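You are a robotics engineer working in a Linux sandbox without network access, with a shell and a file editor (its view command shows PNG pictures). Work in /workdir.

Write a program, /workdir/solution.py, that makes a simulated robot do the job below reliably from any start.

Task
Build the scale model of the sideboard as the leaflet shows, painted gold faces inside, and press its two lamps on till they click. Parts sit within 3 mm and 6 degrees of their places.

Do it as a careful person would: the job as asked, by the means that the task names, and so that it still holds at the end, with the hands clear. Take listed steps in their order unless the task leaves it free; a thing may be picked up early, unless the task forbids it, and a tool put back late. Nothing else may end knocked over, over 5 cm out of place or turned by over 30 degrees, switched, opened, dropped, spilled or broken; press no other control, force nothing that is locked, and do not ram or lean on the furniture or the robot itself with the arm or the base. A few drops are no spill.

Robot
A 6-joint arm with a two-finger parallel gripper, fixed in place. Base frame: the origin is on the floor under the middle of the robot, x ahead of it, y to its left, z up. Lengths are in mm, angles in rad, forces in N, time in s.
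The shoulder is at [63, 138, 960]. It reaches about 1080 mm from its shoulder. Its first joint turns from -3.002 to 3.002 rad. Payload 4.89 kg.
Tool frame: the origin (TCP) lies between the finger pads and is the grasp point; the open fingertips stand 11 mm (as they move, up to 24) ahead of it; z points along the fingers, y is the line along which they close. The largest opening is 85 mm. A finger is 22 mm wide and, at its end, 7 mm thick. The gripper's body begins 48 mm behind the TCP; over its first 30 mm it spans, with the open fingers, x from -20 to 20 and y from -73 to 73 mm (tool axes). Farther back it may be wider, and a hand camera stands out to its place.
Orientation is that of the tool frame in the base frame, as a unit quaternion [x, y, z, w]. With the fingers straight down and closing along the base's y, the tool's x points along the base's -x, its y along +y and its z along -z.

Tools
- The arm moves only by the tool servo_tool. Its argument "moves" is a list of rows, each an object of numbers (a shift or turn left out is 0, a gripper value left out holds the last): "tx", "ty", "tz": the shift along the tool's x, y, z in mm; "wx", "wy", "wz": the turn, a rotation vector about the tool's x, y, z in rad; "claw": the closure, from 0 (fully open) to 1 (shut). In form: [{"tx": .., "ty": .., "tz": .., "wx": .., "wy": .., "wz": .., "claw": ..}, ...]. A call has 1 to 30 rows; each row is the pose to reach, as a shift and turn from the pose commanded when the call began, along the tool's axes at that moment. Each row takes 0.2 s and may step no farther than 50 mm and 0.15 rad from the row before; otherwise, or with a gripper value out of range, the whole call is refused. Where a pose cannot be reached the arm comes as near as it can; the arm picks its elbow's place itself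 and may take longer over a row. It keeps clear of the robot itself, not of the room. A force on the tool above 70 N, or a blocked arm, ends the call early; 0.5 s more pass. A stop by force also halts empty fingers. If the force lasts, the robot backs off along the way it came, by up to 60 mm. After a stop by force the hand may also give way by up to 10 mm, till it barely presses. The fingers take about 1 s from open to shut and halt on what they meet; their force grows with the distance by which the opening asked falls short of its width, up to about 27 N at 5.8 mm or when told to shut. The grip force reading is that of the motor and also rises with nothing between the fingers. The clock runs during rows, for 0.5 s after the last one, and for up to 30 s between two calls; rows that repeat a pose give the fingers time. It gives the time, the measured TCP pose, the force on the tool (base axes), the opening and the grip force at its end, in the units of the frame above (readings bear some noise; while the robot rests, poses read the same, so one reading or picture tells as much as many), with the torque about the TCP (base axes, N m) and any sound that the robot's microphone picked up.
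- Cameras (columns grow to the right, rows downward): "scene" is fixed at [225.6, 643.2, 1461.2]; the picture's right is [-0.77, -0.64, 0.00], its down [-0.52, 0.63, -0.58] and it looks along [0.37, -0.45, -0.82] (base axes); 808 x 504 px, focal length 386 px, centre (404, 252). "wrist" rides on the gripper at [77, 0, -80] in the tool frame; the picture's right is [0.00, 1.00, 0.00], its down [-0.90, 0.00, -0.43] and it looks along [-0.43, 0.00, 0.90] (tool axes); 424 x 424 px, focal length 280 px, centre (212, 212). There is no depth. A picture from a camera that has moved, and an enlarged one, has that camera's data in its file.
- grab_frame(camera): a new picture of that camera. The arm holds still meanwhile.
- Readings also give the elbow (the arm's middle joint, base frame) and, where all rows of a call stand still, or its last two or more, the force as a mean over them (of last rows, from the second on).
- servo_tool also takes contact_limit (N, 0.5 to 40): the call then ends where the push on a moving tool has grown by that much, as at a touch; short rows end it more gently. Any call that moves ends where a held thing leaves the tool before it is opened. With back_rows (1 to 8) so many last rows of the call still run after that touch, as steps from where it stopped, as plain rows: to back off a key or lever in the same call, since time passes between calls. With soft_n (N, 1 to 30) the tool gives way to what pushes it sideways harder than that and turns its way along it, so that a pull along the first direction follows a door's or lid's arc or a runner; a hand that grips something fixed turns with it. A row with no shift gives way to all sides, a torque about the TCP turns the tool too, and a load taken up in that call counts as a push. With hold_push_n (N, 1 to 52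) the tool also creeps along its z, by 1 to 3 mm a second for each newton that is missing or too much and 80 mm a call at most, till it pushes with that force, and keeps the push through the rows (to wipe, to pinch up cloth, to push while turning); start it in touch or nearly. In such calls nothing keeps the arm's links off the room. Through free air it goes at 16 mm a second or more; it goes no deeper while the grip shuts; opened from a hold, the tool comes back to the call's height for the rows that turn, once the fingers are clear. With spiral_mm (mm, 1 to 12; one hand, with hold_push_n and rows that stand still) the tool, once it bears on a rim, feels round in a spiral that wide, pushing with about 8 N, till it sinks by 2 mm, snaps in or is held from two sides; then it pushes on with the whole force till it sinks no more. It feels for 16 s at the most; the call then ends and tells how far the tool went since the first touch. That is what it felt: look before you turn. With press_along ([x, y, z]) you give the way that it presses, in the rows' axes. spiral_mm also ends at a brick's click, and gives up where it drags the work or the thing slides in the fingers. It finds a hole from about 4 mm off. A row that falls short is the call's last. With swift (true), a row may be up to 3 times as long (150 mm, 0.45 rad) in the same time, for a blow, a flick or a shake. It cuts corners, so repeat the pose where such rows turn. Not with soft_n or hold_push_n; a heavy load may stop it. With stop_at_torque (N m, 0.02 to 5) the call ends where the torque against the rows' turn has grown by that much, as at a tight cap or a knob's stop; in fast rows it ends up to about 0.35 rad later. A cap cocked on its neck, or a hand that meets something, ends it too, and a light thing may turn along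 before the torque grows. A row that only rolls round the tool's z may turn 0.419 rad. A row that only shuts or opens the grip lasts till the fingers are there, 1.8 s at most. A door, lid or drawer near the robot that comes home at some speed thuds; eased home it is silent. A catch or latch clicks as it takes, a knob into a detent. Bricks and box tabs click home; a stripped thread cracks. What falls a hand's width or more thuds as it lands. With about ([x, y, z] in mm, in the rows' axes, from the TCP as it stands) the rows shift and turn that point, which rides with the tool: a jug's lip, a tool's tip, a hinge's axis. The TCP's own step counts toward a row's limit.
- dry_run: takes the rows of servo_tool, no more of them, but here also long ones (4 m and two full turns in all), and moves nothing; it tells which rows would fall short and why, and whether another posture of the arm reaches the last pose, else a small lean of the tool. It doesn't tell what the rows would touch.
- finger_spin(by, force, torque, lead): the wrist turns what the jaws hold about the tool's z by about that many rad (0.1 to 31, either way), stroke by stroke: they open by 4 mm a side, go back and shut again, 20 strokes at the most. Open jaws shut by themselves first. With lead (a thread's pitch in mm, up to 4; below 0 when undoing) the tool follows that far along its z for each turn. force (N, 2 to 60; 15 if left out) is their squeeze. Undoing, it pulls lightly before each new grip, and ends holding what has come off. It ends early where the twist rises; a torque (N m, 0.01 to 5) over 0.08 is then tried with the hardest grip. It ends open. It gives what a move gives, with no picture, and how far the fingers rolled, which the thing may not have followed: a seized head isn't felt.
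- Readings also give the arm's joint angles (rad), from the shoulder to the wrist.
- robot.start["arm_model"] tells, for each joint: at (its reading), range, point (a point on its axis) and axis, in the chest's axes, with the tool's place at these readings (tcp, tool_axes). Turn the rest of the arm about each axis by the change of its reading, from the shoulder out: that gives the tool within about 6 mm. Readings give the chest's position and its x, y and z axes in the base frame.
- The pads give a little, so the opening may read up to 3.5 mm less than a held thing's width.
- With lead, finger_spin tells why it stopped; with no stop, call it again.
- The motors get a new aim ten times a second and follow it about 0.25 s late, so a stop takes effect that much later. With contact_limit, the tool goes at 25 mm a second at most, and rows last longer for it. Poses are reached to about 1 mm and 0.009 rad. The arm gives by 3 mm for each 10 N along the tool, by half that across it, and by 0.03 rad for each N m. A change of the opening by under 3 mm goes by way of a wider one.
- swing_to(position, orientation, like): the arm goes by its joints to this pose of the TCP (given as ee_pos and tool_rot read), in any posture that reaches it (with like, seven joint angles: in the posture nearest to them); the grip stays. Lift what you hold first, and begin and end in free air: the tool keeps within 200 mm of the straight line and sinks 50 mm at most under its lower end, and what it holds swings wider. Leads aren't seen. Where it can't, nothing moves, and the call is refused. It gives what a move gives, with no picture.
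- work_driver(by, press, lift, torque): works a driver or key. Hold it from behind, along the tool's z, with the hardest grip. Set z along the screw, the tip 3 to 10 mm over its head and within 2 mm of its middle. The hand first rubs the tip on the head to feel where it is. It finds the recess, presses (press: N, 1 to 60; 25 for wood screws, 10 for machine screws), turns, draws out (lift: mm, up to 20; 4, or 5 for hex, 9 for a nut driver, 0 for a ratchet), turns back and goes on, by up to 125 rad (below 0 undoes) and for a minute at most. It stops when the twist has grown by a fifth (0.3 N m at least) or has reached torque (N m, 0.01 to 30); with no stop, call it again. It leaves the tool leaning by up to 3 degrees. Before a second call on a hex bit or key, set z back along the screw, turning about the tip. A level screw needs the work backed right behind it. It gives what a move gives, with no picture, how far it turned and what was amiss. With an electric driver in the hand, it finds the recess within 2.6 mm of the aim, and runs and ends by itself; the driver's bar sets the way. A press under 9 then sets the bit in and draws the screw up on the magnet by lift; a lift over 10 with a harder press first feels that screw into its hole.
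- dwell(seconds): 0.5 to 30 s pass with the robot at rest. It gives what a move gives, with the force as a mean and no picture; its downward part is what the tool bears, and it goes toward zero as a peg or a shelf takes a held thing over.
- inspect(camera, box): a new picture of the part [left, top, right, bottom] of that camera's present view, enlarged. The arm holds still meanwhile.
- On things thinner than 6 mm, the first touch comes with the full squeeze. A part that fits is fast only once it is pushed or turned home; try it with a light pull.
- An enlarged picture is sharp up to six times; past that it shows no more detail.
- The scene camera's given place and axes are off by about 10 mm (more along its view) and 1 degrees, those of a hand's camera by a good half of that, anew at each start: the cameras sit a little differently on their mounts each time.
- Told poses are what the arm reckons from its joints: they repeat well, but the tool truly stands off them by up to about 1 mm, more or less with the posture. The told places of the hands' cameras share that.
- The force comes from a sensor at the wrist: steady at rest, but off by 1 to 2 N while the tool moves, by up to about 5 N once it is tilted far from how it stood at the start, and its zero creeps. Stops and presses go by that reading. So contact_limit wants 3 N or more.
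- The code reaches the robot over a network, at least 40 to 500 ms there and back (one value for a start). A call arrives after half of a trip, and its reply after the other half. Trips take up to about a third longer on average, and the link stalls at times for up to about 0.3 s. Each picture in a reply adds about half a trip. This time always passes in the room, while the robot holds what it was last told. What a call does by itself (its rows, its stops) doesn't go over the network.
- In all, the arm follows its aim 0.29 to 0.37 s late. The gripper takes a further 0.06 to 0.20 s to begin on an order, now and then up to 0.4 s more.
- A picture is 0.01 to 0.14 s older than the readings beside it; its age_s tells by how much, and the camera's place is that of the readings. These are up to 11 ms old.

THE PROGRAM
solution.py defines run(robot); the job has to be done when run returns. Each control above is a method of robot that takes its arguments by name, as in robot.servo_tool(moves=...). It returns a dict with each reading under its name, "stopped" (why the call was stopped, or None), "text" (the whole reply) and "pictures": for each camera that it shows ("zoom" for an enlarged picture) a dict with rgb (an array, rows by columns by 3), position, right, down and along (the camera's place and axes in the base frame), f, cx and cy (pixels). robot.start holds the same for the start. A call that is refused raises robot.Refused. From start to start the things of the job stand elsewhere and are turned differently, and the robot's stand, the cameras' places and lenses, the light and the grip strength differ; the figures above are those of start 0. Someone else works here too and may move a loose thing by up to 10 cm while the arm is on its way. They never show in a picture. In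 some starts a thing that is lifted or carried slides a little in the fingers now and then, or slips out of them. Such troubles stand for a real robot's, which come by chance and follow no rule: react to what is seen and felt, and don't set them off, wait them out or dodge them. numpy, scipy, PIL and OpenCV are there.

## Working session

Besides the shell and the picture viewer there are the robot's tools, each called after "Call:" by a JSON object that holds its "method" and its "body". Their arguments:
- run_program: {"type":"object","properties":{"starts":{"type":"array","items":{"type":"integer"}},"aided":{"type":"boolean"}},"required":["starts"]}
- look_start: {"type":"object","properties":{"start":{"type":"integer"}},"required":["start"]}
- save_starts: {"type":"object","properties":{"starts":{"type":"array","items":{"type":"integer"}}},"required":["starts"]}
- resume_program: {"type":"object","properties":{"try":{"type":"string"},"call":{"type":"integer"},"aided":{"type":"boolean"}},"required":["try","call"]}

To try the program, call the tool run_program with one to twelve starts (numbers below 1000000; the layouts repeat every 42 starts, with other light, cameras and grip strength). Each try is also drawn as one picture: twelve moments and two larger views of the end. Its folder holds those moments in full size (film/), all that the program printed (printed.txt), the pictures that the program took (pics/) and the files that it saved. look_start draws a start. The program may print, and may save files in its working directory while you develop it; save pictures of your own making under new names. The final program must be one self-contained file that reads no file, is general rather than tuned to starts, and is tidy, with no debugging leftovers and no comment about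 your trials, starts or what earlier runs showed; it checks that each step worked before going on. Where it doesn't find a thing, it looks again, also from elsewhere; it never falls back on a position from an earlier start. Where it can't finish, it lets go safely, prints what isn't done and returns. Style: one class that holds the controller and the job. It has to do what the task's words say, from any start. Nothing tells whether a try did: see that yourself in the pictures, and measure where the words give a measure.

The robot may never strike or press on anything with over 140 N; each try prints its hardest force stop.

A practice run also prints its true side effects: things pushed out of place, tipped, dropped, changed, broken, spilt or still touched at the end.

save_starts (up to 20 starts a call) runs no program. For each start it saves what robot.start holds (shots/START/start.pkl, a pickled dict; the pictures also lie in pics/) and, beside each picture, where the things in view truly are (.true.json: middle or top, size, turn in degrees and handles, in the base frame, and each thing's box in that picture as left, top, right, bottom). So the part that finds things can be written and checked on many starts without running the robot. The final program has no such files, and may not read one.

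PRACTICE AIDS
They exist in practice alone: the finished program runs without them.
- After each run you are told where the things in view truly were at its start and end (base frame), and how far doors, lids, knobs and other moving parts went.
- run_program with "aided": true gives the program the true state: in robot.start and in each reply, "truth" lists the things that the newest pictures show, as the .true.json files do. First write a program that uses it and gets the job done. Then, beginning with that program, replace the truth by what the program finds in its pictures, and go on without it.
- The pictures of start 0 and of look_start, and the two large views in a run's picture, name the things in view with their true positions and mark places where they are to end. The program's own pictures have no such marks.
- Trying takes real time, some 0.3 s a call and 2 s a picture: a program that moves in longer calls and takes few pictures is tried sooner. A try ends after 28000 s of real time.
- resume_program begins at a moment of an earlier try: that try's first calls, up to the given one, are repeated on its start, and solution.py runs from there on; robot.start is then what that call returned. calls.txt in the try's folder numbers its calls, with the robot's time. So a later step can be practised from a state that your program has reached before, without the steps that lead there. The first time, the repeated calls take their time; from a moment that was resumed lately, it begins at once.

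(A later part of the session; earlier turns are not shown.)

```bash
cd /workdir; cat src/a_model.py src/b_arm.py
```

```text
"""Builds the scale model of the sideboard from its kit, in the leaflet's order.

Poses are 4 x 4 matrices in the robot's base frame; lengths are in mm. Every thing is a
few boxes. The same boxes serve to find it in the pictures and to keep the hand clear of it.
"""
import contextlib
import functools
import itertools
from types import SimpleNamespace

import cv2
import numpy as np
from scipy.ndimage import gaussian_filter1d
from scipy.optimize import least_squares
from scipy.spatial.transform import Rotation

X, Y, Z = np.eye(3)


def unit(v):
    return v / np.linalg.norm(v, axis=-1, keepdims=True)


def shift(x=0.0, y=0.0, z=0.0):
    pose = np.eye(4)
    pose[:3, 3] = x, y, z
    return pose


def turn(axis, degrees):
    pose = np.eye(4)
    pose[:3, :3] = Rotation.from_rotvec(np.radians(degrees) * axis).as_matrix()
    return pose


def frame(origin, x, z):
    """The pose with this origin and z axis whose x axis is nearest to x."""
    z = unit(z)
    x = unit(x - z * (x @ z))
    return np.vstack([np.column_stack([x, np.cross(z, x), z, origin]), [0, 0, 0, 1]])


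def from_twist(twist):
    """The pose of a shift (mm) and a rotation vector (rad)."""
    pose = shift(*twist[:3])
    pose[:3, :3] = Rotation.from_rotvec(twist[3:]).as_matrix()
    return pose


def to_twist(pose):
    return np.r_[pose[:3, 3], Rotation.from_matrix(pose[:3, :3]).as_rotvec()]


def inv(pose):
    return np.linalg.inv(pose)


def apply(pose, points):
    return np.asarray(points, float) @ pose[:3, :3].T + pose[:3, 3]


def box(xs, ys, zs, pose=np.eye(4)):
    """A box as (pose of its middle, half sizes). A single number stands for -n to n."""
    low, high = np.array([sorted((-s, s) if np.isscalar(s) else s) for s in (xs, ys, zs)], float).T
    return pose @ shift(*(low + high) / 2), (high - low) / 2


def drum(radius, zs):
    """An upright cylinder made of boxes."""
    return [box(0.98 * radius, 0.26 * radius, zs, turn(Z, a)) for a in range(0, 180, 30)]


def panel(width, tab):
    """A panel standing on its shoulder, tab below, gold face to +y."""
    return [box(width / 2, 2.5, (0, PANEL_HEIGHT)), box(tab / 2, 2.5, (-TAB, 0))]


def polygon(corners):
    corners = np.array(corners, float)
    return list(zip(corners, np.roll(corners, -1, 0)))


def rectangle(x, y, half_x, half_y, z):
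    return polygon([(x + i * half_x, y + j * half_y, z) for i, j in ((-1, -1), (1, -1), (1, 1), (-1, 1))])


def circle(radius, z, x=0.0):
    return polygon([(x + radius * np.cos(a), radius * np.sin(a), z) for a in np.radians(np.arange(0, 360, 10))])


def corners_of(pose, half):
    return apply(pose, half * np.array(list(itertools.product((-1, 1), repeat=3))))


def edges_of(boxes):
    pairs = [(i, i + bit) for i in range(8) for bit in (1, 2, 4) if not i & bit]
    return [(corners[i], corners[j]) for corners in itertools.starmap(corners_of, boxes) for i, j in pairs]


# ---- the kit
BENCH_HEIGHT = 740.0
DECK, PANEL_HEIGHT, TAB, LEDGE, RACK = 52.0, 62.0, 10.0, 26.0, 16.0
END_X, SIDE_Y, PEG_X, DOOR_XS = 125.4, 27.4, 92.0, (-96.3, -32.1, 32.1, 96.3)
LIP, PEG, SHADE, SHADE_TOP = 9.0, 7.0, 22.0, 88.0
DOORS = ("left door", "right door")
PANELS = ("divider", "end panel", "back panel") + DOORS
RACKS = ("door rack", "shelf board", "end rack", "back rack")
LEAFLET_LEAN = turn(X, -29.5)
SHAPES = {
    "base": [box(131.5, 33.5, (DECK - 12, DECK)), box(150, 55, (0, 15)), box(105, 25, (15, DECK - 12))],
    "divider": panel(49, 34) + [box(21, 7.5, (LEDGE - 5, LEDGE))],
    "end panel": panel(49, 34) + [box(21, (2.5, 7.5), (LEDGE - 5, LEDGE))],
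    "back panel": panel(256, 200),
    "left door": panel(63, 48) + [box((16, 27), (-4.5, -2.5), (55, 58.7))],
    "right door": panel(63, 48) + [box((-27, -16), (-4.5, -2.5), (55, 58.7))],
    "shelf": [box(59.5, 22.5, (0, 5))],
    "top": [box(129, 30, (0, 5)), box(122, 24, (-LIP, 0))]
           + [box((x - 2.3, x + 2.3), 2.3, (5, 5 + PEG)) for x in (-PEG_X, PEG_X)],
    "lamp": drum(SHADE, (60, SHADE_TOP)) + drum(10, (0, 10)) + [box(4, 4, (10, 60))],
    "door rack": [box(105, 59.5, (0, RACK))],
    "end rack": [box(84.5, 35, (0, RACK))],
    "back rack": [box(134, 18, (0, RACK))],
    "shelf board": [box(89, 64.5, (0, 6)), box((-56, -34), 45, (6, 15)), box((34, 56), 45, (6, 15))],
    "leaflet": [box(210, (0, 2), (0, 303), LEAFLET_LEAN), box(210, (105, 185), (0, 180))],
    "bench": [box(2000, 2000, (-100, 0))],
}
LINES = {kind: edges_of(boxes) for kind, boxes in SHAPES.items()} | {
    "base": rectangle(0, 0, 150, 55, 15) + rectangle(0, 0, 131.5, 33.5, DECK)
            + rectangle(-62.75, 0, 59.15, 23.6, DECK + 0.3) + rectangle(62.75, 0, 59.15, 23.6, DECK + 0.3),
    "shelf board": edges_of(SHAPES["shelf board"][:1]),
    "leaflet": polygon(apply(LEAFLET_LEAN, [(-210, 0, 0), (210, 0, 0), (210, 0, 303), (-210, 0, 303)])),
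    "lamp": circle(SHADE, SHADE_TOP) + circle(SHADE, 60) + circle(10, 0),
}
# What each rack holds (None is an empty slot), and its slots' places and turns.
RACK_SLOTS = {"door rack": (2 * DOORS, [(33, -40, 0), (-65, -40, 0), (-33, 40, 0), (65, 40, 0)]),
              "end rack": (("end panel", "end panel", None), [(-62.5, 0, 90), (0, 0, 90), (62.5, 0, 90)]),
              "back rack": (("back panel",), [(0, 0, 0)])}


def spots(xs, ys, zs):
    return np.array(list(itertools.product(*(np.atleast_1d(s) for s in (xs, ys, zs)))), float)


def faces(width, outside):
    xs, zs = np.linspace(-0.35, 0.35, 5) * width, (8, 14, 34, 42, 48)
    return [("gold", Y, spots(xs, 2.5, zs)), (outside, -Y, spots(xs, -2.5, zs))]


def lying(width, *paints):
    """How a panel shows from above when it lies on one face or the other."""
    return [(paint, width, PANEL_HEIGHT, 10, turn(X, side) @ shift(0, -np.sign(side) * 2.5, -PANEL_HEIGHT / 2))
            for paint, side in zip(paints, (90, -90))]


# The paints on each thing: which way each faces, and spots that show it.
PAINTS = {
    "divider": faces(49, "gold") + [("wood", side * Y, spots((-10, -5, 0, 5, 10), side * 2.5, (-4, -6))) for side in (1, -1)],
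    "end panel": faces(49, "green"),
    "back panel": faces(256, "green"),
    "left door": faces(63, "green") + [("warm", -Y, spots((18, 20, 21.5, 23, 25), -4.5, 57))],
    "right door": faces(63, "green") + [("warm", -Y, spots((-18, -20, -21.5, -23, -25), -4.5, 57))],
    "shelf": [("gold", Z, spots(np.linspace(-50, 50, 7), (-15, 0, 15), 5))],
    "top": [("sheen", Z, spots(np.linspace(-120, 120, 9), (-20, 20), 5))],
    "lamp": [("cream", Z, spots((-12, 0, 12), (-12, 12), SHADE_TOP))]
            + [("cream", side, SHADE * side + spots(0, 0, (66, 74, 82))) for side in (X, Y, -X, -Y)],
}
# How each thing shows from above: a patch's paint, length, breadth and height, and the thing's pose from it.
PATCHES = {
    "base": [("warm on green", 244, 47, DECK, shift(z=-DECK))],
    "door rack": [("coloured", 210, 119, RACK, shift(z=-RACK))],
    "end rack": [("coloured", 169, 70, RACK, shift(z=-RACK))],
    "back rack": [("coloured", 268, 50, RACK, shift(0, -7, -RACK))],
    "shelf board": [("coloured", 178, 129, 6, shift(z=-6))],
    "shelf": [("gold", 119, 45, 20, shift(z=-5))],
    "top": [("sheen", 258, 60, LIP + 5, shift(z=-5))],
    "lamp": [("cream", 39, 39, SHADE_TOP, shift(z=-SHADE_TOP))],
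    "divider": lying(49, "gold"),
    "end panel": lying(49, "gold", "sheen"),
    "back panel": lying(256, "gold", "sheen"),
    "left door": lying(63, "gold", "sheen"),
    "right door": lying(63, "gold", "sheen"),
}
# The leaflet's steps: each part and its place on the base, whose front is to -y.
STEPS = [("divider", shift(0, 0, DECK) @ turn(Z, 90))]
STEPS += [("end panel", shift(side * END_X, 0, DECK) @ turn(Z, side * 90)) for side in (-1, 1)]
STEPS += [("shelf", shift(side * END_X / 2, 0, DECK + LEDGE)) for side in (-1, 1)]
STEPS += [("back panel", shift(0, SIDE_Y, DECK) @ turn(Z, 180))]
STEPS += [(kind, shift(x, -SIDE_Y, DECK)) for first, kind in enumerate(DOORS) for x in DOOR_XS[first::2]]
STEPS += [("top", shift(0, 0, DECK + PANEL_HEIGHT))]
STEPS += [("lamp", shift(x, 0, DECK + PANEL_HEIGHT + 5.5)) for x in (PEG_X, -PEG_X)]
# The way by which a part comes in, as poses from its place; the first is where the hand takes aim.
FROM_OUTSIDE = [shift(0, -8, TAB + 6), shift(0, -0.4, TAB + 6)]
ENTRIES = {"divider": [shift(z=TAB + 5)], "end panel": [shift(z=TAB + 5)], "back panel": FROM_OUTSIDE,
           "left door": FROM_OUTSIDE, "right door": FROM_OUTSIDE, "top": [shift(z=LIP + 5)], "lamp": [shift(z=PEG + 4)],
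           "shelf": [shift(z=z) @ turn(Y, tilt) for z, tilt in ((60, 18), (23, 18), (16.5, 12), (10, 6), (4, 0))]}
# The turns about its upright axis that leave a part as it was.
SPINS = {"divider": (0, 180), "shelf": (0, 180), "top": (0, 180), "lamp": tuple(range(0, 360, 45))}
# The back panel lying on the model with its top edge over the front, where a finger can get under it.
PERCHES = [shift(0, 16, DECK + PANEL_HEIGHT + 2.5) @ turn(X, 90) @ turn(Z, spin) for spin in (0, 180)]
# How far off a rough guess of a part's pose may be: three shifts (mm) and three turns (degrees).
ANY_WAY = (10, 10, 9, 10, 7, 10)


@functools.cache
def outline(kind):
    """Points along the edges that pictures show of a thing, and the edges' directions there."""
    starts, ends = np.array(LINES[kind]).transpose(1, 0, 2)
    lengths = np.linalg.norm(ends - starts, axis=1)
    counts = np.maximum(np.ceil(lengths * 400 / lengths.sum()), np.clip(lengths // 1.6, 1, 3)).astype(int)
    index = np.repeat(np.arange(len(counts)), counts)
    along = np.concatenate([(np.arange(count) + 0.5) / count for count in counts])
    return starts[index] + along[:, None] * (ends - starts)[index], unit(ends - starts)[index]


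# ---- the robot
SHOULDER = np.array([60.0, 0.0, 960.0])
UPPER_ARM, FOREARM, SIDE_OFFSET, WRIST_OFFSET, HAND_LENGTH = 425.0, 392.0, 127.0, 100.0, 242.0
JOINT_LOW = np.array([-2.8, -1.0, 0.3, -0.6, 0.68, -2.95])
JOINT_HIGH = np.array([2.8, 1.7, 2.65, 4.3, 2.46, 2.95])
OPEN, STAND_OFF = 85.3, 42.0
CAMERA_MOUNT = frame([77.0, 0.0, -79.5], Y, np.array([-0.4303, 0.0, 0.9027]))


def finger_tip(width):
    """How far the fingertips stand ahead of the TCP at this opening."""
    return np.sqrt(57.5 ** 2 - (width / 2 - 5.7) ** 2) - 33.0


def hand_boxes(width):
    """The hand in the tool frame: first the two pads and their backs, then the rest."""
    h, tip = width / 2, finger_tip(width)
    pairs = [(11, (h, h + 7.5), (tip - 38, tip)),
             (7, (h + 7.5, h + 14), (tip - 42, tip - 6.5)),
             (13.5, (h, h + 33), (tip - 60, tip - 39)),
             (19.5, (min(h + 2, 10), max(h + 34, 58)), (-70, tip - 58)),
             (13.5, (10, 72), (-95, -62))]
    boxes = [box(x, (side * y[0], side * y[1]), z) for x, y, z in pairs for side in (-1, 1)]
    return boxes + [box(20, 43, (-105, -48)), box(36, 36, (-200, -100)), box((-56, -32), 14, (-124, -83)),
                    box((36, 72), 8, (-128, -104)), box((63, 104), 18, (-124, -78))]


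@functools.cache
def holds(kind):
    """The ways to grip a part, the cheapest first.

    Each has the part's width there, the tool's pose in the part's frame while it holds the part and
    while it comes to it, and the opening that it comes with.
    """
    def hold(width, pose, cost):
        return SimpleNamespace(width=width, pose=pose, approach=pose, opening=width + 12, cost=cost)

    def by_middle(width, point, across, lean):
        """The pads' middle is on the point."""
        pose = frame(point, np.cross(across, -Z), -Z) @ turn(Y, lean)
        return hold(width, pose @ shift(z=11 - finger_tip(width)), abs(lean) / 8)

    def by_corner(width, point, across, along, lean, inward, cost):
        """The fingertips reach inward as far as the point."""
        pose = frame(point, np.cross(across, along), along) @ turn(Y, lean)
        aside = -11 * np.sign(round(pose[:3, 0] @ inward, 6))
        return hold(width, pose @ shift(aside, 0, -finger_tip(width)), cost)

    ways, signs, pinch = [], (1, -1), (PANEL_HEIGHT - 11) * Z
    if kind == "back panel":
        ways += [by_middle(5, pinch - side * 30 * X, side * Y, lean) for side in signs for lean in (27, 20)]
        for side, skew in itertools.product(signs, (35, -35)):
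            scoop = by_middle(5, pinch, side * Y, 0)
            scoop.approach = shift(z=52) @ turn(X, skew) @ shift(z=-52) @ scoop.pose
            scoop.opening, scoop.cost = 34, 12
            ways.append(scoop)
    elif kind in PANELS:
        ways += [by_middle(5, pinch, side * Y, lean) for side in signs for lean in (0, 9, -9, 18, -18, 27, -27)]
        for side, way, lean, height, past in itertools.product(
                signs, signs, (38, 44, 50, 57, 65, 78, 90, 105, 120, 140), (36, 48, 24), (2.5, 0.8, -0.8)):
            inward, cost = side * way * Y, 6 + abs(height - 36) / 10 - 0.7 * past
            ways.append(by_corner(2 * SHAPES[kind][0][1][0], (2.5 + past) * inward + height * Z, side * X, -Z,
                                  way * lean, inward, cost))
    if kind in PANELS:
        for side, inward, lean, past in itertools.product(signs, (Y, -Y), (0, 15, -15, 35, -35, 55, -55), (5, 2, -0.8)):
            point = (2.5 + past) * inward + (PANEL_HEIGHT - TAB) / 2 * Z
            ways.append(by_corner(PANEL_HEIGHT + TAB, point, side * Z, inward, lean, inward, 7 + abs(lean) / 15 - past / 2))
    if kind == "shelf":
        ways += [by_corner(45, [x, 0, -past], side * Y, -Z, lean, -Z, abs(lean) / 8 + abs(x) / 10 - 1.5 * past)
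                 for side in signs for lean in (0, 12, -12, 22, -22) for x in (0, 20, -20) for past in (6.5, 3, -0.8)]
    if kind == "top":
        ways += [by_corner(60, [-side * x, 0, -past], side * Y, -Z, 0, -Z, abs(x - 32) / 16 - 1.5 * past)
                 for side in signs for x in (32, 0, 60) for past in (5, -0.8)]
    if kind == "lamp":
        ways += [by_middle(2 * SHADE, (SHADE_TOP - 14) * Z, apply(turn(Z, spin), Y), lean)
                 for spin in range(0, 360, 15) for lean in (0, 12, -12, 25, -25, 45, -45, 60, -60)]
    return sorted(ways, key=lambda way: way.cost)


class Trouble(Exception):
    """A step did not work out."""


class SideboardBuilder:
    """Drives the arm, keeps a model of the bench and does the job."""

    def __init__(self, robot):
        self.robot = robot
        self.things = []
        self.held = None
        self.hold = None
        self.grasp = None
        self.mount_error = np.eye(4)
        self.white = {}
        self.clicks = 0
        self.random = np.random.default_rng(0)
        self.reading_bias = np.zeros(3)
        self.take_reading(robot.start)
        self.tool = self.measured
        self.whole_view = self.make_view(robot.start["pictures"]["wrist"], "wrist")
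        self.bench = self.add("bench", shift(z=BENCH_HEIGHT))
        self.base = None
        self.built = []
        self.steps = [SimpleNamespace(kind=kind, seat=seat, part=None, done=False, tries=0, failures=0, presses=0,
                                      clicks=0) for kind, seat in STEPS]
        self.slots = []
        self.bare_spots = []

    # ------------------------------------------------------------------ world model

    def add(self, kind, pose):
        """A new thing. It is sure once it has been seen well where it is, and lost while it may be anywhere."""
        thing = SimpleNamespace(kind=kind, pose=pose, taken_from=pose, sure=False, lost=False)
        self.things.append(thing)
        return thing

    def of_kind(self, *kinds):
        return [thing for thing in self.things if thing.kind in kinds]

    @staticmethod
    def boxes_of(things):
        return [(thing.pose @ pose, half) for thing in things for pose, half in SHAPES[thing.kind]]

    @staticmethod
    def middle(thing):
        return apply(thing.pose, SHAPES[thing.kind][0][0][:3, 3])

    def others(self, *left_out):
        return [thing for thing in self.things if not thing.lost and all(thing is not other for other in left_out)]

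    @staticmethod
    def skin(boxes, spacing):
        """Points all over the surfaces of boxes."""
        points = []
        for pose, half in boxes:
            axes = [np.linspace(-h, h, int(np.ceil(2 * h / spacing)) + 1) for h in half]
            grid = np.stack(np.meshgrid(*axes), -1).reshape(-1, 3)
            points.append(apply(pose, grid[(np.abs(grid) > half - 1e-6).any(1)]))
        return np.concatenate(points)

    @staticmethod
    def distance(points, boxes, enough=40.0):
        """Each point's signed distance to the nearest box, up to `enough`."""
        nearest = np.full(len(points), enough)
        low, high = points.min(0) - enough, points.max(0) + enough
        for pose, half in boxes:
            span = np.abs(pose[:3, :3]) @ half
            if (pose[:3, 3] - span < high).all() and (pose[:3, 3] + span > low).all():
                out = np.abs((points - pose[:3, 3]) @ pose[:3, :3]) - half
                gap = np.sqrt((np.maximum(out, 0) ** 2).sum(1)) + np.minimum(out.max(1), 0)
                nearest = np.minimum(nearest, gap)
        return nearest

    @functools.cache
    def hand_cloud(self, width):
        """Points of the hand in the tool frame, and the margin that each wants."""
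        boxes = hand_boxes(width)
        fine, coarse = self.skin(boxes[:4], 4.5), self.skin(boxes[4:], 12)
        return np.concatenate([fine, coarse]), np.r_[np.zeros(len(fine)), np.full(len(coarse), 5.0)]

    def loaded_cloud(self, width):
        points, margins = self.hand_cloud(round(width))
        if not self.held:
            return points, margins
        load = apply(self.grasp, self.skin(SHAPES[self.held.kind], 5))
        return np.concatenate([points, load]), np.r_[margins, np.zeros(len(load))]

    def clearance(self, tool, cloud, boxes):
        """The least room that the hand and the wrist have at this tool pose."""
        points, margins = cloud
        wrist = tool[:3, 3] - HAND_LENGTH * tool[:3, 2]
        first = self.first_joint(wrist)
        side = np.array([-np.sin(first), np.cos(first), 0])
        second = wrist + WRIST_OFFSET * unit(np.cross(side, tool[:3, 2]))
        housings = np.array([wrist, (wrist + second) / 2, second, second - SIDE_OFFSET * side])
        return min((self.distance(apply(tool, points), boxes) - margins).min(),
                   self.distance(housings, boxes, 120.0).min() - 75)

    # ------------------------------------------------------------------ kinematics

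    @staticmethod
    def first_joint(wrist):
        x, y, _ = wrist - SHOULDER
        return np.arctan2(y, x) - np.arcsin(min(1.0, SIDE_OFFSET / np.hypot(x, y)))

    def joints_for(self, tool):
        """The six joint angles of a tool pose; a stretched arm if it is out of reach."""
        x, z = tool[:3, 0], tool[:3, 2]
        wrist = tool[:3, 3] - HAND_LENGTH * z
        first = self.first_joint(wrist)
        ahead, side = turn(Z, np.degrees(first))[:3, :2].T
        fifth_axis = unit(np.cross(side, z))
        fourth = wrist + WRIST_OFFSET * fifth_axis - SHOULDER
        out, up = fourth @ ahead, fourth[2]
        bend = (out ** 2 + up ** 2 - UPPER_ARM ** 2 - FOREARM ** 2) / (2 * UPPER_ARM * FOREARM)
        elbow = np.arccos(np.clip(bend, -1, 1))
        lean = np.arctan2(out, up) - np.arctan2(FOREARM * np.sin(elbow), UPPER_ARM + FOREARM * np.cos(elbow))
        pitch = np.arctan2(fifth_axis[2], -fifth_axis @ ahead)
        roll = np.arctan2(np.cross(fifth_axis, x) @ z, fifth_axis @ x)
        return np.array([first, lean, elbow, lean + elbow - pitch, np.arccos(np.clip(z @ side, -1, 1)), roll])

    @staticmethod
    def tool_for(joints):
        q = np.degrees(joints)
        return (shift(*SHOULDER) @ turn(Z, q[0]) @ turn(Y, q[1]) @ shift(0, SIDE_OFFSET, UPPER_ARM)
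                @ turn(Y, q[2]) @ shift(z=FOREARM) @ turn(Y, -q[3]) @ shift(WRIST_OFFSET)
                @ turn(X, 90 - q[4]) @ turn(Y, 180) @ turn(Z, q[5]) @ shift(z=HAND_LENGTH))

    def reach_margin(self, *tools):
        """How far (rad) the joints stay inside their comfortable ranges at these poses."""
        joints = np.array([self.joints_for(tool) for tool in tools])
        return np.minimum(joints - JOINT_LOW, JOINT_HIGH - joints).min()

    @staticmethod
    def outward(point):
        """The level direction away from the robot at a point."""
        return unit((point - SHOULDER) * [1, 1, 0])

    # ------------------------------------------------------------------ motion

    def take_reading(self, reading):
        self.reading = reading
        self.width = reading["width"]
        self.clicks += any(sound in str(reading.get("heard")) for sound in ("snap", "click"))
        self.measured = shift(*(np.array(reading["ee_pos"]) + self.reading_bias))
        self.measured[:3, :3] = Rotation.from_quat(reading["tool_rot"]).as_matrix()

    def set_tool(self, tool):
        self.tool = tool
        if self.held:
            self.held.pose = tool @ self.grasp

    def send(self, poses, width=None, **options):
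        """One servo call through these poses. Returns why it stopped early, or None."""
        names = ("tx", "ty", "tz", "wx", "wy", "wz")
        rows = [dict(zip(names, map(float, to_twist(inv(self.tool) @ pose)))) for pose in poses]
        if width is not None:
            for row in rows:
                row["claw"] = float(np.clip(1 - width / OPEN, 0, 1))
        try:
            self.take_reading(self.robot.servo_tool(moves=rows, **options))
        except self.robot.Refused as refusal:
            raise Trouble(f"a move was refused: {refusal}") from refusal
        stopped = self.reading["stopped"]
        if not stopped and "out of reach" in self.reading["text"]:
            stopped = "out of reach"
        astray = np.linalg.norm(self.measured[:3, 3] - poses[-1][:3, 3]) > 4
        self.set_tool(self.measured if stopped or astray else poses[-1])
        if self.held and width is None and self.width < self.hold.width - 3.5:
            part, self.held = self.held, None
            part.sure, part.lost = False, True
            raise Trouble(f"the {part.kind} slipped out of the fingers")
        return stopped

    @staticmethod
    def between(start, goal, step, angle=0.11):
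        """Evenly spaced poses along the straight way, ending with the goal."""
        twist = to_twist(inv(start) @ goal)
        count = int(np.ceil(max(np.linalg.norm(twist[:3]) / step, np.linalg.norm(twist[3:]) / angle, 0.1)))
        return [start @ from_twist(twist * i / count) for i in range(1, count + 1)]

    def follow(self, poses, width=None, **options):
        """Runs through closely spaced poses, in as many calls as that takes."""
        while poses:
            turned = [np.linalg.norm(to_twist(inv(self.tool) @ pose)[3:]) > 1.6 for pose in poses[:30]]
            count = turned.index(True) if any(turned) else 30
            first = self.between(self.tool, poses[0], 48, 0.14)
            stopped = self.send(first + poses[1:count + 1 - len(first)], width, **options)
            if stopped:
                return stopped
            poses = poses[max(1, count + 1 - len(first)):]
        return None

    def slide(self, goal, step=25, width=None, **options):
        return self.follow(self.between(self.tool, goal, step), width, **options)

    def feel(self, goal, limit):
        """Slides to the goal in the arm's own smallest steps (1 mm, half a degree) and stops at a touch."""
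        point = self.grasp[:3, 3] if self.held else np.zeros(3)
        move, half_degree = inv(self.tool) @ goal, np.radians(0.5)
        twist = np.r_[np.zeros(3), np.round(to_twist(move)[3:] / half_degree) * half_degree]
        twist[:3] = np.round(apply(move, point) - apply(from_twist(twist), point))
        return self.slide(self.tool @ from_twist(twist), 5, contact_limit=limit) if twist.any() else None

    def set_width(self, width):
        self.send([self.tool], width)

    def route(self, start, goal, height, pull):
        """Up from the start, over by the joints, down to the goal."""
        corners = [shift(*(Z * (height - pose[2, 3]) - pull * self.outward(pose[:3, 3]))) @ pose
                   for pose in (start, goal)]
        if self.reach_margin(*corners) < -0.05:
            return None
        first, last = (self.joints_for(corner) for corner in corners)
        for count in range(1, 120):
            over = [self.tool_for(first + (last - first) * i / count) for i in range(count + 1)]
            if all(len(self.between(a, b, 40)) == 1 for a, b in zip(over, over[1:])):
                break
        poses = self.between(start, corners[0], 30) + over[1:] + self.between(corners[1], goal, 25)
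        return [pose for before, pose in zip([start] + poses, poses) if not np.allclose(before, pose, atol=1e-3)]

    def travel(self, goal, width=None):
        """Takes the hand and its load to the goal along the lowest route with room to spare."""
        boxes = self.boxes_of(self.others(self.held))
        cloud = self.loaded_cloud(max(self.width, width or 0))
        ends = [(pose[:3, 3], self.clearance(pose, cloud, boxes)) for pose in (self.tool, goal)]
        height = max(self.tool[2, 3], goal[2, 3])
        if np.linalg.norm((goal - self.tool)[:2, 3]) > 40:
            hanging = min((cloud[0] @ pose[2, :3]).min() for pose in (self.tool, goal))
            height = max(height, self.bench.pose[2, 3] + SHADE_TOP + 12 - hanging)
        best, best_spare = None, -np.inf
        for rise, pull in itertools.product((0, 35, 70, 120, 190), (0, 50, 110)):
            poses = self.route(self.tool, goal, height + rise, pull)
            if poses is None:
                continue
            spare = 0.0
            for before, pose in zip([self.tool] + poses, poses):
                for probe in self.between(before, pose, 20):
                    wanted = min([22] + [room - 2 + 0.15 * np.linalg.norm(probe[:3, 3] - end) for end, room in ends])
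                    spare = min(spare, self.clearance(probe, cloud, boxes) - wanted)
                if spare < best_spare:
                    break
            if spare > best_spare:
                best, best_spare = poses, spare
            if spare >= 0:
                break
        if best is None or best_spare < -15:
            raise Trouble("no free way for the hand")
        stopped = self.follow(best or [goal], width)
        if stopped:
            raise Trouble(f"the arm was stopped on its way: {stopped}")
```

```bash
cd /workdir; cat src/c_eyes.py src/d_fit.py
```

```text
    # ------------------------------------------------------------------ pictures

    def make_view(self, picture, camera):
        told = frame(picture["position"], np.array(picture["right"]), np.array(picture["along"]))
        return SimpleNamespace(rgb=picture["rgb"].astype(np.float32), told=told, camera=camera, width=self.width,
                               f=picture["f"], centre=np.array([picture["cx"], picture["cy"]]) - 0.5)

    def eye(self, view):
        """The camera's true pose for a view."""
        return view.told @ self.mount_error if view.camera == "wrist" else view.told

    @staticmethod
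    def project(view, eye, points):
        local = (points - eye[:3, 3]) @ eye[:3, :3]
        return view.centre + view.f * local[..., :2] / np.maximum(local[..., 2:], 1.0)

    def around(self, thing, border):
        """The corners of a thing's boxes, grown by a border."""
        return np.concatenate([corners_of(pose, half + border) for pose, half in self.boxes_of([thing])])

    def shoot(self, points=None):
        """A picture of the hand camera; enlarged round these points, if any are given."""
        size = len(self.whole_view.rgb)
        half = size / 2
        if points is not None:
            pixels = np.clip(self.project(self.whole_view, self.tool @ CAMERA_MOUNT @ self.mount_error, points), 0, size)
            half = np.clip(np.ptp(pixels, axis=0).max() / 2, size / 10, size / 2)
        if half > 0.45 * size:
            picture = self.robot.grab_frame(camera="wrist")["pictures"]["wrist"]
        else:
            middle = np.clip((pixels.min(0) + pixels.max(0)) / 2, half, size - half)
            area = [int(edge) for edge in np.r_[middle - half, middle + half]]
            picture = self.robot.inspect(camera="wrist", box=area)["pictures"]["zoom"]
        view = self.make_view(picture, "wrist")
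        self.set_tool(view.told @ inv(CAMERA_MOUNT))
        self.reading_bias = self.tool[:3, 3] - np.array(self.reading["ee_pos"])
        self.measured = self.tool
        return view

    @staticmethod
    def hidden(origin, points, boxes, slack=0.3):
        """Which points lie in or behind a box, seen from the origin."""
        blocked = np.zeros(len(points), bool)
        for pose, half in boxes:
            start = (origin - pose[:3, 3]) @ pose[:3, :3]
            way = (points - origin) @ pose[:3, :3]
            way[np.abs(way) < 1e-9] = 1e-9
            a, b = (slack - half - start) / way, (half - slack - start) / way
            enter, leave = np.minimum(a, b).max(1), np.maximum(a, b).min(1)
            blocked |= (enter < leave) & (enter < 1) & (leave > 0)
        return blocked

    def hand_in_view(self, view):
        """The boxes of the hand that may cover a part of the picture."""
        if view.camera != "wrist":
            return []
        tool = view.told @ inv(CAMERA_MOUNT)
        return [(tool @ pose, half) for pose, half in hand_boxes(view.width)[:11]]

    def cover(self, view, boxes):
        """The mask of the pixels that these boxes cover."""
        mask = np.zeros(view.rgb.shape[:2], np.uint8)
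        for pose, half in boxes:
            corners = np.clip(self.project(view, self.eye(view), corners_of(pose, half + 2)), -9000, 9000)
            cv2.fillConvexPoly(mask, cv2.convexHull(corners.astype(np.int32)), 1)
        return mask

    def viewpoint(self, target, distance, heading, tilt, rise=8):
        """The tool pose whose camera sees the target from this heading and tilt (degrees off upright).

        The target then lies `rise` degrees above the picture's middle, clear of the fingers.
        """
        along = np.sin(np.radians(tilt)) * heading - np.cos(np.radians(tilt)) * Z
        camera = frame(target - distance * along, np.cross(heading, -Z), along) @ turn(X, -rise)
        return camera @ inv(CAMERA_MOUNT @ self.mount_error)

    def go_to_see(self, target, distance, heading=None, tilt=22, of=None, floor=0):
        """Goes to the free viewpoint nearest to the one asked for, at least `floor` over the bench."""
        heading = self.outward(target) if heading is None else heading
        boxes = self.boxes_of(self.others(self.held))
        screens = self.boxes_of(self.others(self.held, self.bench, of)) if of else []
        cloud = self.loaded_cloud(self.width if self.held else OPEN)
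        choices = itertools.product((0, 20, -20, 45, -45, 75, -75, 110, -110, 180),
                                    (0, 10, -10, -20, 20, 30, 40), (1, 1.2, 1.5, 1.9))
        for swing, lean, scale in sorted(choices, key=lambda c: abs(c[0]) / 2 + abs(c[1]) + 50 * c[2]):
            tool = self.viewpoint(target, distance * scale, apply(turn(Z, swing), heading), tilt + lean)
            if (tool[2, 3] > BENCH_HEIGHT + floor and self.reach_margin(tool) > 0.05
                    and not self.hidden((tool @ CAMERA_MOUNT)[:3, 3], target[None], screens, 2)[0]
                    and self.clearance(tool, cloud, boxes) > 25):
                return self.travel(tool, None if self.held else OPEN)
        raise Trouble("no place to look from")

    # ------------------------------------------------------------------ finding things by colour

    def colours(self, view):
        """Maps of redness, yellowness and brightness against the bench's grey."""
        if not hasattr(view, "colours"):
            level = np.log(cv2.GaussianBlur(view.rgb, (0, 0), 0.7) + 8)
            maps = np.dstack([level[..., 0] - level[..., 1], level[..., 1] - level[..., 2], level[..., 1]])
            lit = maps[maps[..., 2] > np.percentile(maps[..., 2], 40)]
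            dull = lit[lit[:, 1] < np.percentile(lit[:, 1], 60)]
            grey = np.median(dull, axis=0)
            grey[:2] = self.white.get(view.camera, grey[:2])
            view.grey, view.colours = grey, (maps - grey).astype(np.float32)
        return view.colours

    def paint_map(self, view, paint):
        """How much each pixel looks like a paint, from 0 to 1."""
        def ramp(values, none, full):
            return np.clip((values - none) / (full - none), 0, 1)

        red, yellow, light = cv2.split(self.colours(view))
        warm = ramp(yellow + red, 0.12, 0.26) * ramp(red, 0.0, 0.07)
        gold = warm * ramp(yellow - 2 * red, -0.02, 0.06)
        green = ramp(red, 0.03, -0.04) * ramp(yellow - 2 * red, 0.03, 0.12)
        return {"warm": warm, "gold": gold, "wood": warm - gold, "green": green, "warm on green": warm - green,
                "coloured": np.maximum(warm, green), "sheen": np.maximum(green, ramp(red, -0.01, -0.035)),
                "cream": ramp(light, 0.05, 0.2) * ramp(yellow, 0.0, 0.035) * ramp(yellow, 0.16, 0.1),
                "bare": ramp(np.abs(light), 0.35, 0.25) * ramp(np.hypot(red, yellow), 0.04, 0.025),
                "paper": ramp(light, 0.02, 0.14) * ramp(np.abs(yellow), 0.06, 0.03)}[paint]

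    def likeness(self, thing, views):
        """How well the paints that the views show on a thing agree with its kind, from 0 to 1."""
        shares = []
        for paint, normal, points in PAINTS.get(thing.kind, []):
            values = []
            for view in views:
                squarely = unit(apply(inv(thing.pose), self.eye(view)[:3, 3]) - points) @ normal > 0.35
                shown = apply(thing.pose, points[self.in_sight(view, thing, points) & squarely])
                columns, rows = np.round(self.project(view, self.eye(view), shown)).astype(int).T
                values.extend(self.paint_map(view, paint)[rows, columns] if len(shown) else [])
            if len(values) > 2:
                shares.append(np.mean(values))
        return float(np.mean(shares)) if shares else 0.3 if thing.kind in PAINTS else 1.0

    def plan_view(self, views, paint, grid, height, without=()):
        """A paint's map of the level plane at this height over the bench, as the views agree on it."""
        points = np.dstack([grid[0], grid[1], np.full(grid[0].shape, self.bench.pose[2, 3] + height)])
        layers = []
        for view in views:
            eye = self.eye(view)
            picture = self.paint_map(view, paint).copy()
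            picture[self.cover(view, self.hand_in_view(view) + self.boxes_of(without)) > 0] = np.nan
            pixels = self.project(view, eye, points).astype(np.float32)
            layers.append(cv2.remap(picture, pixels[..., 0], pixels[..., 1], cv2.INTER_LINEAR, borderValue=np.nan))
        layers = np.sort(layers, axis=0)
        seen = np.isfinite(layers).sum(0)
        return np.take_along_axis(layers, (np.maximum(seen - 1, 0) // 2)[None], 0)[0]

    @staticmethod
    def match_patch(plan, grid, length, breadth, count):
        """The poses of the best patches of this size in a plan view that have less paint all round them."""
        cell, ring = grid[0][0, 1] - grid[0][0, 0], max(10, breadth / 8)
        seen = np.isfinite(plan).astype(np.float32)
        plan = np.nan_to_num(plan).astype(np.float32)
        reach = int(np.hypot(length / 2 + ring, breadth / 2 + ring) / cell) + 1
        dx, dy = np.meshgrid(*[np.arange(-reach, reach + 1) * cell] * 2)
        yaws, scores = np.arange(0, 180, 4 if length > 150 else 9), []
        for c, s in zip(np.cos(np.radians(yaws)), np.sin(np.radians(yaws))):
            x, y = np.abs(c * dx + s * dy) - length / 2, np.abs(c * dy - s * dx) - breadth / 2
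            zones = [(x < 0) & (y < 0), (x > 0) & (x < ring) & (y < 0), (y > 0) & (y < ring) & (x < 0)]
            kernels = [(zone / zone.sum()).astype(np.float32) for zone in zones]
            inside, ends, sides = (cv2.filter2D(plan, -1, k, borderType=cv2.BORDER_CONSTANT)
                                   / np.maximum(cv2.filter2D(seen, -1, k, borderType=cv2.BORDER_CONSTANT), 0.7)
                                   for k in kernels)
            scores.append(inside - (ends + sides) / 2)
        scores, found = np.array(scores), []
        while len(found) < count and scores.max() > 0.2:
            layer, row, column = np.unravel_index(np.argmax(scores), scores.shape)
            found.append(shift(grid[0][row, column], grid[1][row, column]) @ turn(Z, yaws[layer]))
            near = np.hypot(grid[0] - grid[0][row, column], grid[1] - grid[1][row, column]) < 0.6 * breadth
            alike = np.abs((yaws - yaws[layer] + 90) % 180 - 90) < (50 if length != breadth else 180)
            scores[alike[:, None, None] & near] = 0
        return found

    @staticmethod
    def grid_round(middle, half, cell):
        steps = np.arange(-half, half + cell / 2, cell)
        return np.meshgrid(middle[0] + steps, middle[1] + steps)

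    # ------------------------------------------------------------------ fitting things to their edges

    @staticmethod
    def edge_maps(view, blur):
        """For twelve directions, how surely an edge runs through each pixel, smeared by `blur` pixels."""
        if not hasattr(view, "edges"):
            smooth = cv2.GaussianBlur(view.rgb, (0, 0), 0.9)
            light = smooth.mean(2, keepdims=True) + 50
            gx, gy = (cv2.Sobel(smooth, -1, i, 1 - i) / (8 * light) for i in (1, 0))
            xx, xy, yy = (gx * gx).sum(2), (gx * gy).sum(2), (gy * gy).sum(2)
            ceiling = cv2.dilate(xx + yy, np.ones((3, 3))) + 4 * np.median(xx + yy) + 0.018 ** 2
            angles = np.radians(np.arange(12, dtype=np.float32) * 15)
            across = [xx * np.cos(a) ** 2 + xy * np.sin(2 * a) + yy * np.sin(a) ** 2 for a in angles]
            view.edges = {0: np.dstack([np.maximum(6 * power - 5 * (xx + yy), 0) / ceiling for power in across])}
        if blur not in view.edges:
            view.edges[blur] = cv2.GaussianBlur(view.edges[0], (0, 0), blur)
        return view.edges[blur]

    def in_sight(self, view, thing, points):
        """Which of these points of a thing a view shows."""
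        eye, world = self.eye(view), apply(thing.pose, points)
        pixels = self.project(view, eye, world)
        shown = ((pixels > 3) & (pixels < np.array(view.rgb.shape[1::-1]) - 4)).all(1)
        shown &= (world - eye[:3, 3]) @ eye[:3, 2] > 20
        for boxes, slack in ((self.boxes_of([thing]), 0.3), (self.boxes_of(self.others(thing)), 1.0),
                             (self.hand_in_view(view), -0.3)):
            shown[shown] = ~self.hidden(eye[:3, 3], world[shown], boxes, slack)
        return shown

    def seen_edges(self, view, thing):
        """The thing's edge points that a view shows, their pixels and the edges' normals there."""
        points, directions = outline(thing.kind)
        shown = self.in_sight(view, thing, points)
        points, directions = points[shown], directions[shown]
        here, there = (self.project(view, self.eye(view), apply(thing.pose, p)) for p in (points, points + directions))
        return points, here, unit(there - here + 1e-9)[:, ::-1] * [-1, 1]

    def edge_offsets(self, view, pixels, normals, reach):
        """How far along its normal the nearest clear edge is from each pixel; NaN where there is none."""
        steps = np.arange(-reach - 1.5, reach + 1.6, 0.25)
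        spots = pixels[:, None] + steps[:, None] * normals[:, None]
        sideways = (normals[:, ::-1] * [-1, 1])[:, None]
        profile = np.mean([cv2.remap(view.rgb, (spots + aside * sideways).astype(np.float32), None, cv2.INTER_LINEAR,
                                     borderMode=cv2.BORDER_REPLICATE) for aside in (-2, -1, 0, 1, 2)], axis=0)
        slope = 4 * np.linalg.norm(gaussian_filter1d(profile, 2.5, axis=1, order=1, mode="nearest"), axis=2)
        before, middle, after = slope[:, 5:-7], slope[:, 6:-6], slope[:, 7:-5]
        steps = steps[6:-6]
        clear = (middle >= before) & (middle > after) & (middle > 0.016 * (profile.mean((1, 2))[:, None] + 50))
        best = np.argmax(clear * np.sqrt(middle) * np.exp(-(steps / reach) ** 2), axis=1)
        before, middle, after, clear = (a[np.arange(len(best)), best] for a in (before, middle, after, clear))
        nudge = 0.125 * (before - after) / np.minimum(before - 2 * middle + after, -1e-6)
        return np.where(clear, steps[best] + nudge, np.nan)

    def agreement(self, things, views):
        """The share of these things' edges in sight that the pictures bear out."""
        scores = [np.zeros(12)]
        for view, thing in itertools.product(views, things):
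            _, pixels, normals = self.seen_edges(view, thing)
            columns, rows = np.round(pixels).astype(int).T
            scores.append(np.minimum(self.edge_maps(view, 0)[rows, columns, self.direction_bin(normals)] / 0.5, 1))
        return float(np.concatenate(scores).mean())

    @staticmethod
    def direction_bin(normals):
        return np.round(np.degrees(np.arctan2(normals[..., 1], normals[..., 0])) / 15).astype(int) % 12

    @staticmethod
    def rarity(normals):
        """Weights that let a few edge points count against many that all run another way."""
        alike = (np.abs(normals @ normals.T) > 0.9).mean(1)
        return np.minimum(0.5 / alike, 4) ** 0.75

    def scan(self, things, views, spread, about, tries):
        """The twist, in units of the spread, at which the things' edges lie best on those in the pictures."""
        sights = []
        for view, thing in itertools.product(views, things):
            points, _, normals = self.seen_edges(view, thing)
            if len(points):
                weights = np.cumsum(self.rarity(normals))
                some = np.searchsorted(weights, np.linspace(0, weights[-1], min(len(points), 40 + 120 // len(views))))
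                sights.append((view, apply(inv(about) @ thing.pose, points[some]), self.direction_bin(normals[some])))
        guesses = self.random.uniform(-1, 1, (tries, 6))
        guesses[0] = 0
        for scatter in (0.15, 0.09, 0.05, 0.03, 0.02):
            twists = guesses * spread
            turns = Rotation.from_rotvec(twists[:, 3:]).as_matrix().transpose(0, 2, 1)
            scores = np.zeros(len(guesses))
            for view, points, bins in sights:
                eye = inv(about) @ self.eye(view)
                pixels = self.project(view, eye, points @ turns + twists[:, None, :3])
                smear = scatter * spread[:3].max() * view.f / np.linalg.norm(eye[:3, 3])
                maps = self.edge_maps(view, 0.7 * 2 ** int(np.clip(np.log2(smear + 1e-9), 0, 3)))
                pixels = np.clip(np.round(pixels), 0, np.array(maps.shape[1::-1]) - 1).astype(int)
                scores += maps[pixels[..., 1], pixels[..., 0], bins].sum(1)
            elite = guesses[np.argsort(-scores * (1 - 0.02 * (guesses ** 2).sum(1)))[:tries // 40]]
            brood = np.repeat(elite, 14, axis=0)
            guesses = np.vstack([elite, np.clip(brood + self.random.normal(0, scatter, brood.shape), -1, 1)])
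        return guesses[0]

    def fit(self, things, views, spread, about=None, tries=1600, mount_spread=None):
        """Moves things as one onto their edges in the pictures and returns how well they then agree.

        The spread tells how far off they may be: three shifts (mm) and three turns (degrees) in the
        frame `about`. With a mount_spread, the hand camera's error is fitted along with them.
        """
        if about is None:
            about = frame(self.middle(things[0]), things[0].pose[:3, 0] + 1e-6 * Y, Z)
        spread = np.r_[spread, [] if mount_spread is None else mount_spread]
        spread = spread * np.resize(np.repeat([1, np.pi / 180], 3), len(spread))
        starts, mount = [inv(about) @ thing.pose for thing in things], self.mount_error
        guess = np.zeros(len(spread))

        def move(scaled):
            twists = scaled * spread
            moved = about @ from_twist(twists[:6])
            for thing, start in zip(things, starts):
                thing.pose = moved @ start
            if mount_spread is not None:
                self.mount_error = mount @ from_twist(twists[6:])

        def misses(scaled, sights):
            move(scaled)
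            return np.concatenate([((self.project(view, self.eye(view), apply(thing.pose, points)) - found)
                                    * normals).sum(1) for view, thing, points, found, normals in sights])

        if tries:
            guess[:6] = self.scan(things, views, spread[:6], about, tries)
        for reach in (3, 2.5, 2, 1.5, 1.5):
            move(guess)
            sights = []
            for view, thing in itertools.product(views, things):
                points, pixels, normals = self.seen_edges(view, thing)
                if len(points):
                    offsets = self.edge_offsets(view, pixels, normals, reach)
                    ok = np.isfinite(offsets)
                    sights.append((view, thing, points[ok], (pixels + offsets[:, None] * normals)[ok], normals[ok]))
            if not sights:
                break
            miss = misses(guess, sights)
            slopes = np.column_stack([(misses(guess + step, sights) - miss) / 0.01 for step in 0.01 * np.eye(len(guess))])
            step = np.zeros(len(guess))
            for _ in range(4):
                weighted = slopes.T / (1 + ((miss + slopes @ step) / (reach / 3)) ** 2)
                step = -np.linalg.solve(weighted @ slopes + 6 * np.eye(len(guess)), weighted @ miss + 6 * guess)
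            guess += step
        move(guess)
        return self.agreement(things, views)
```

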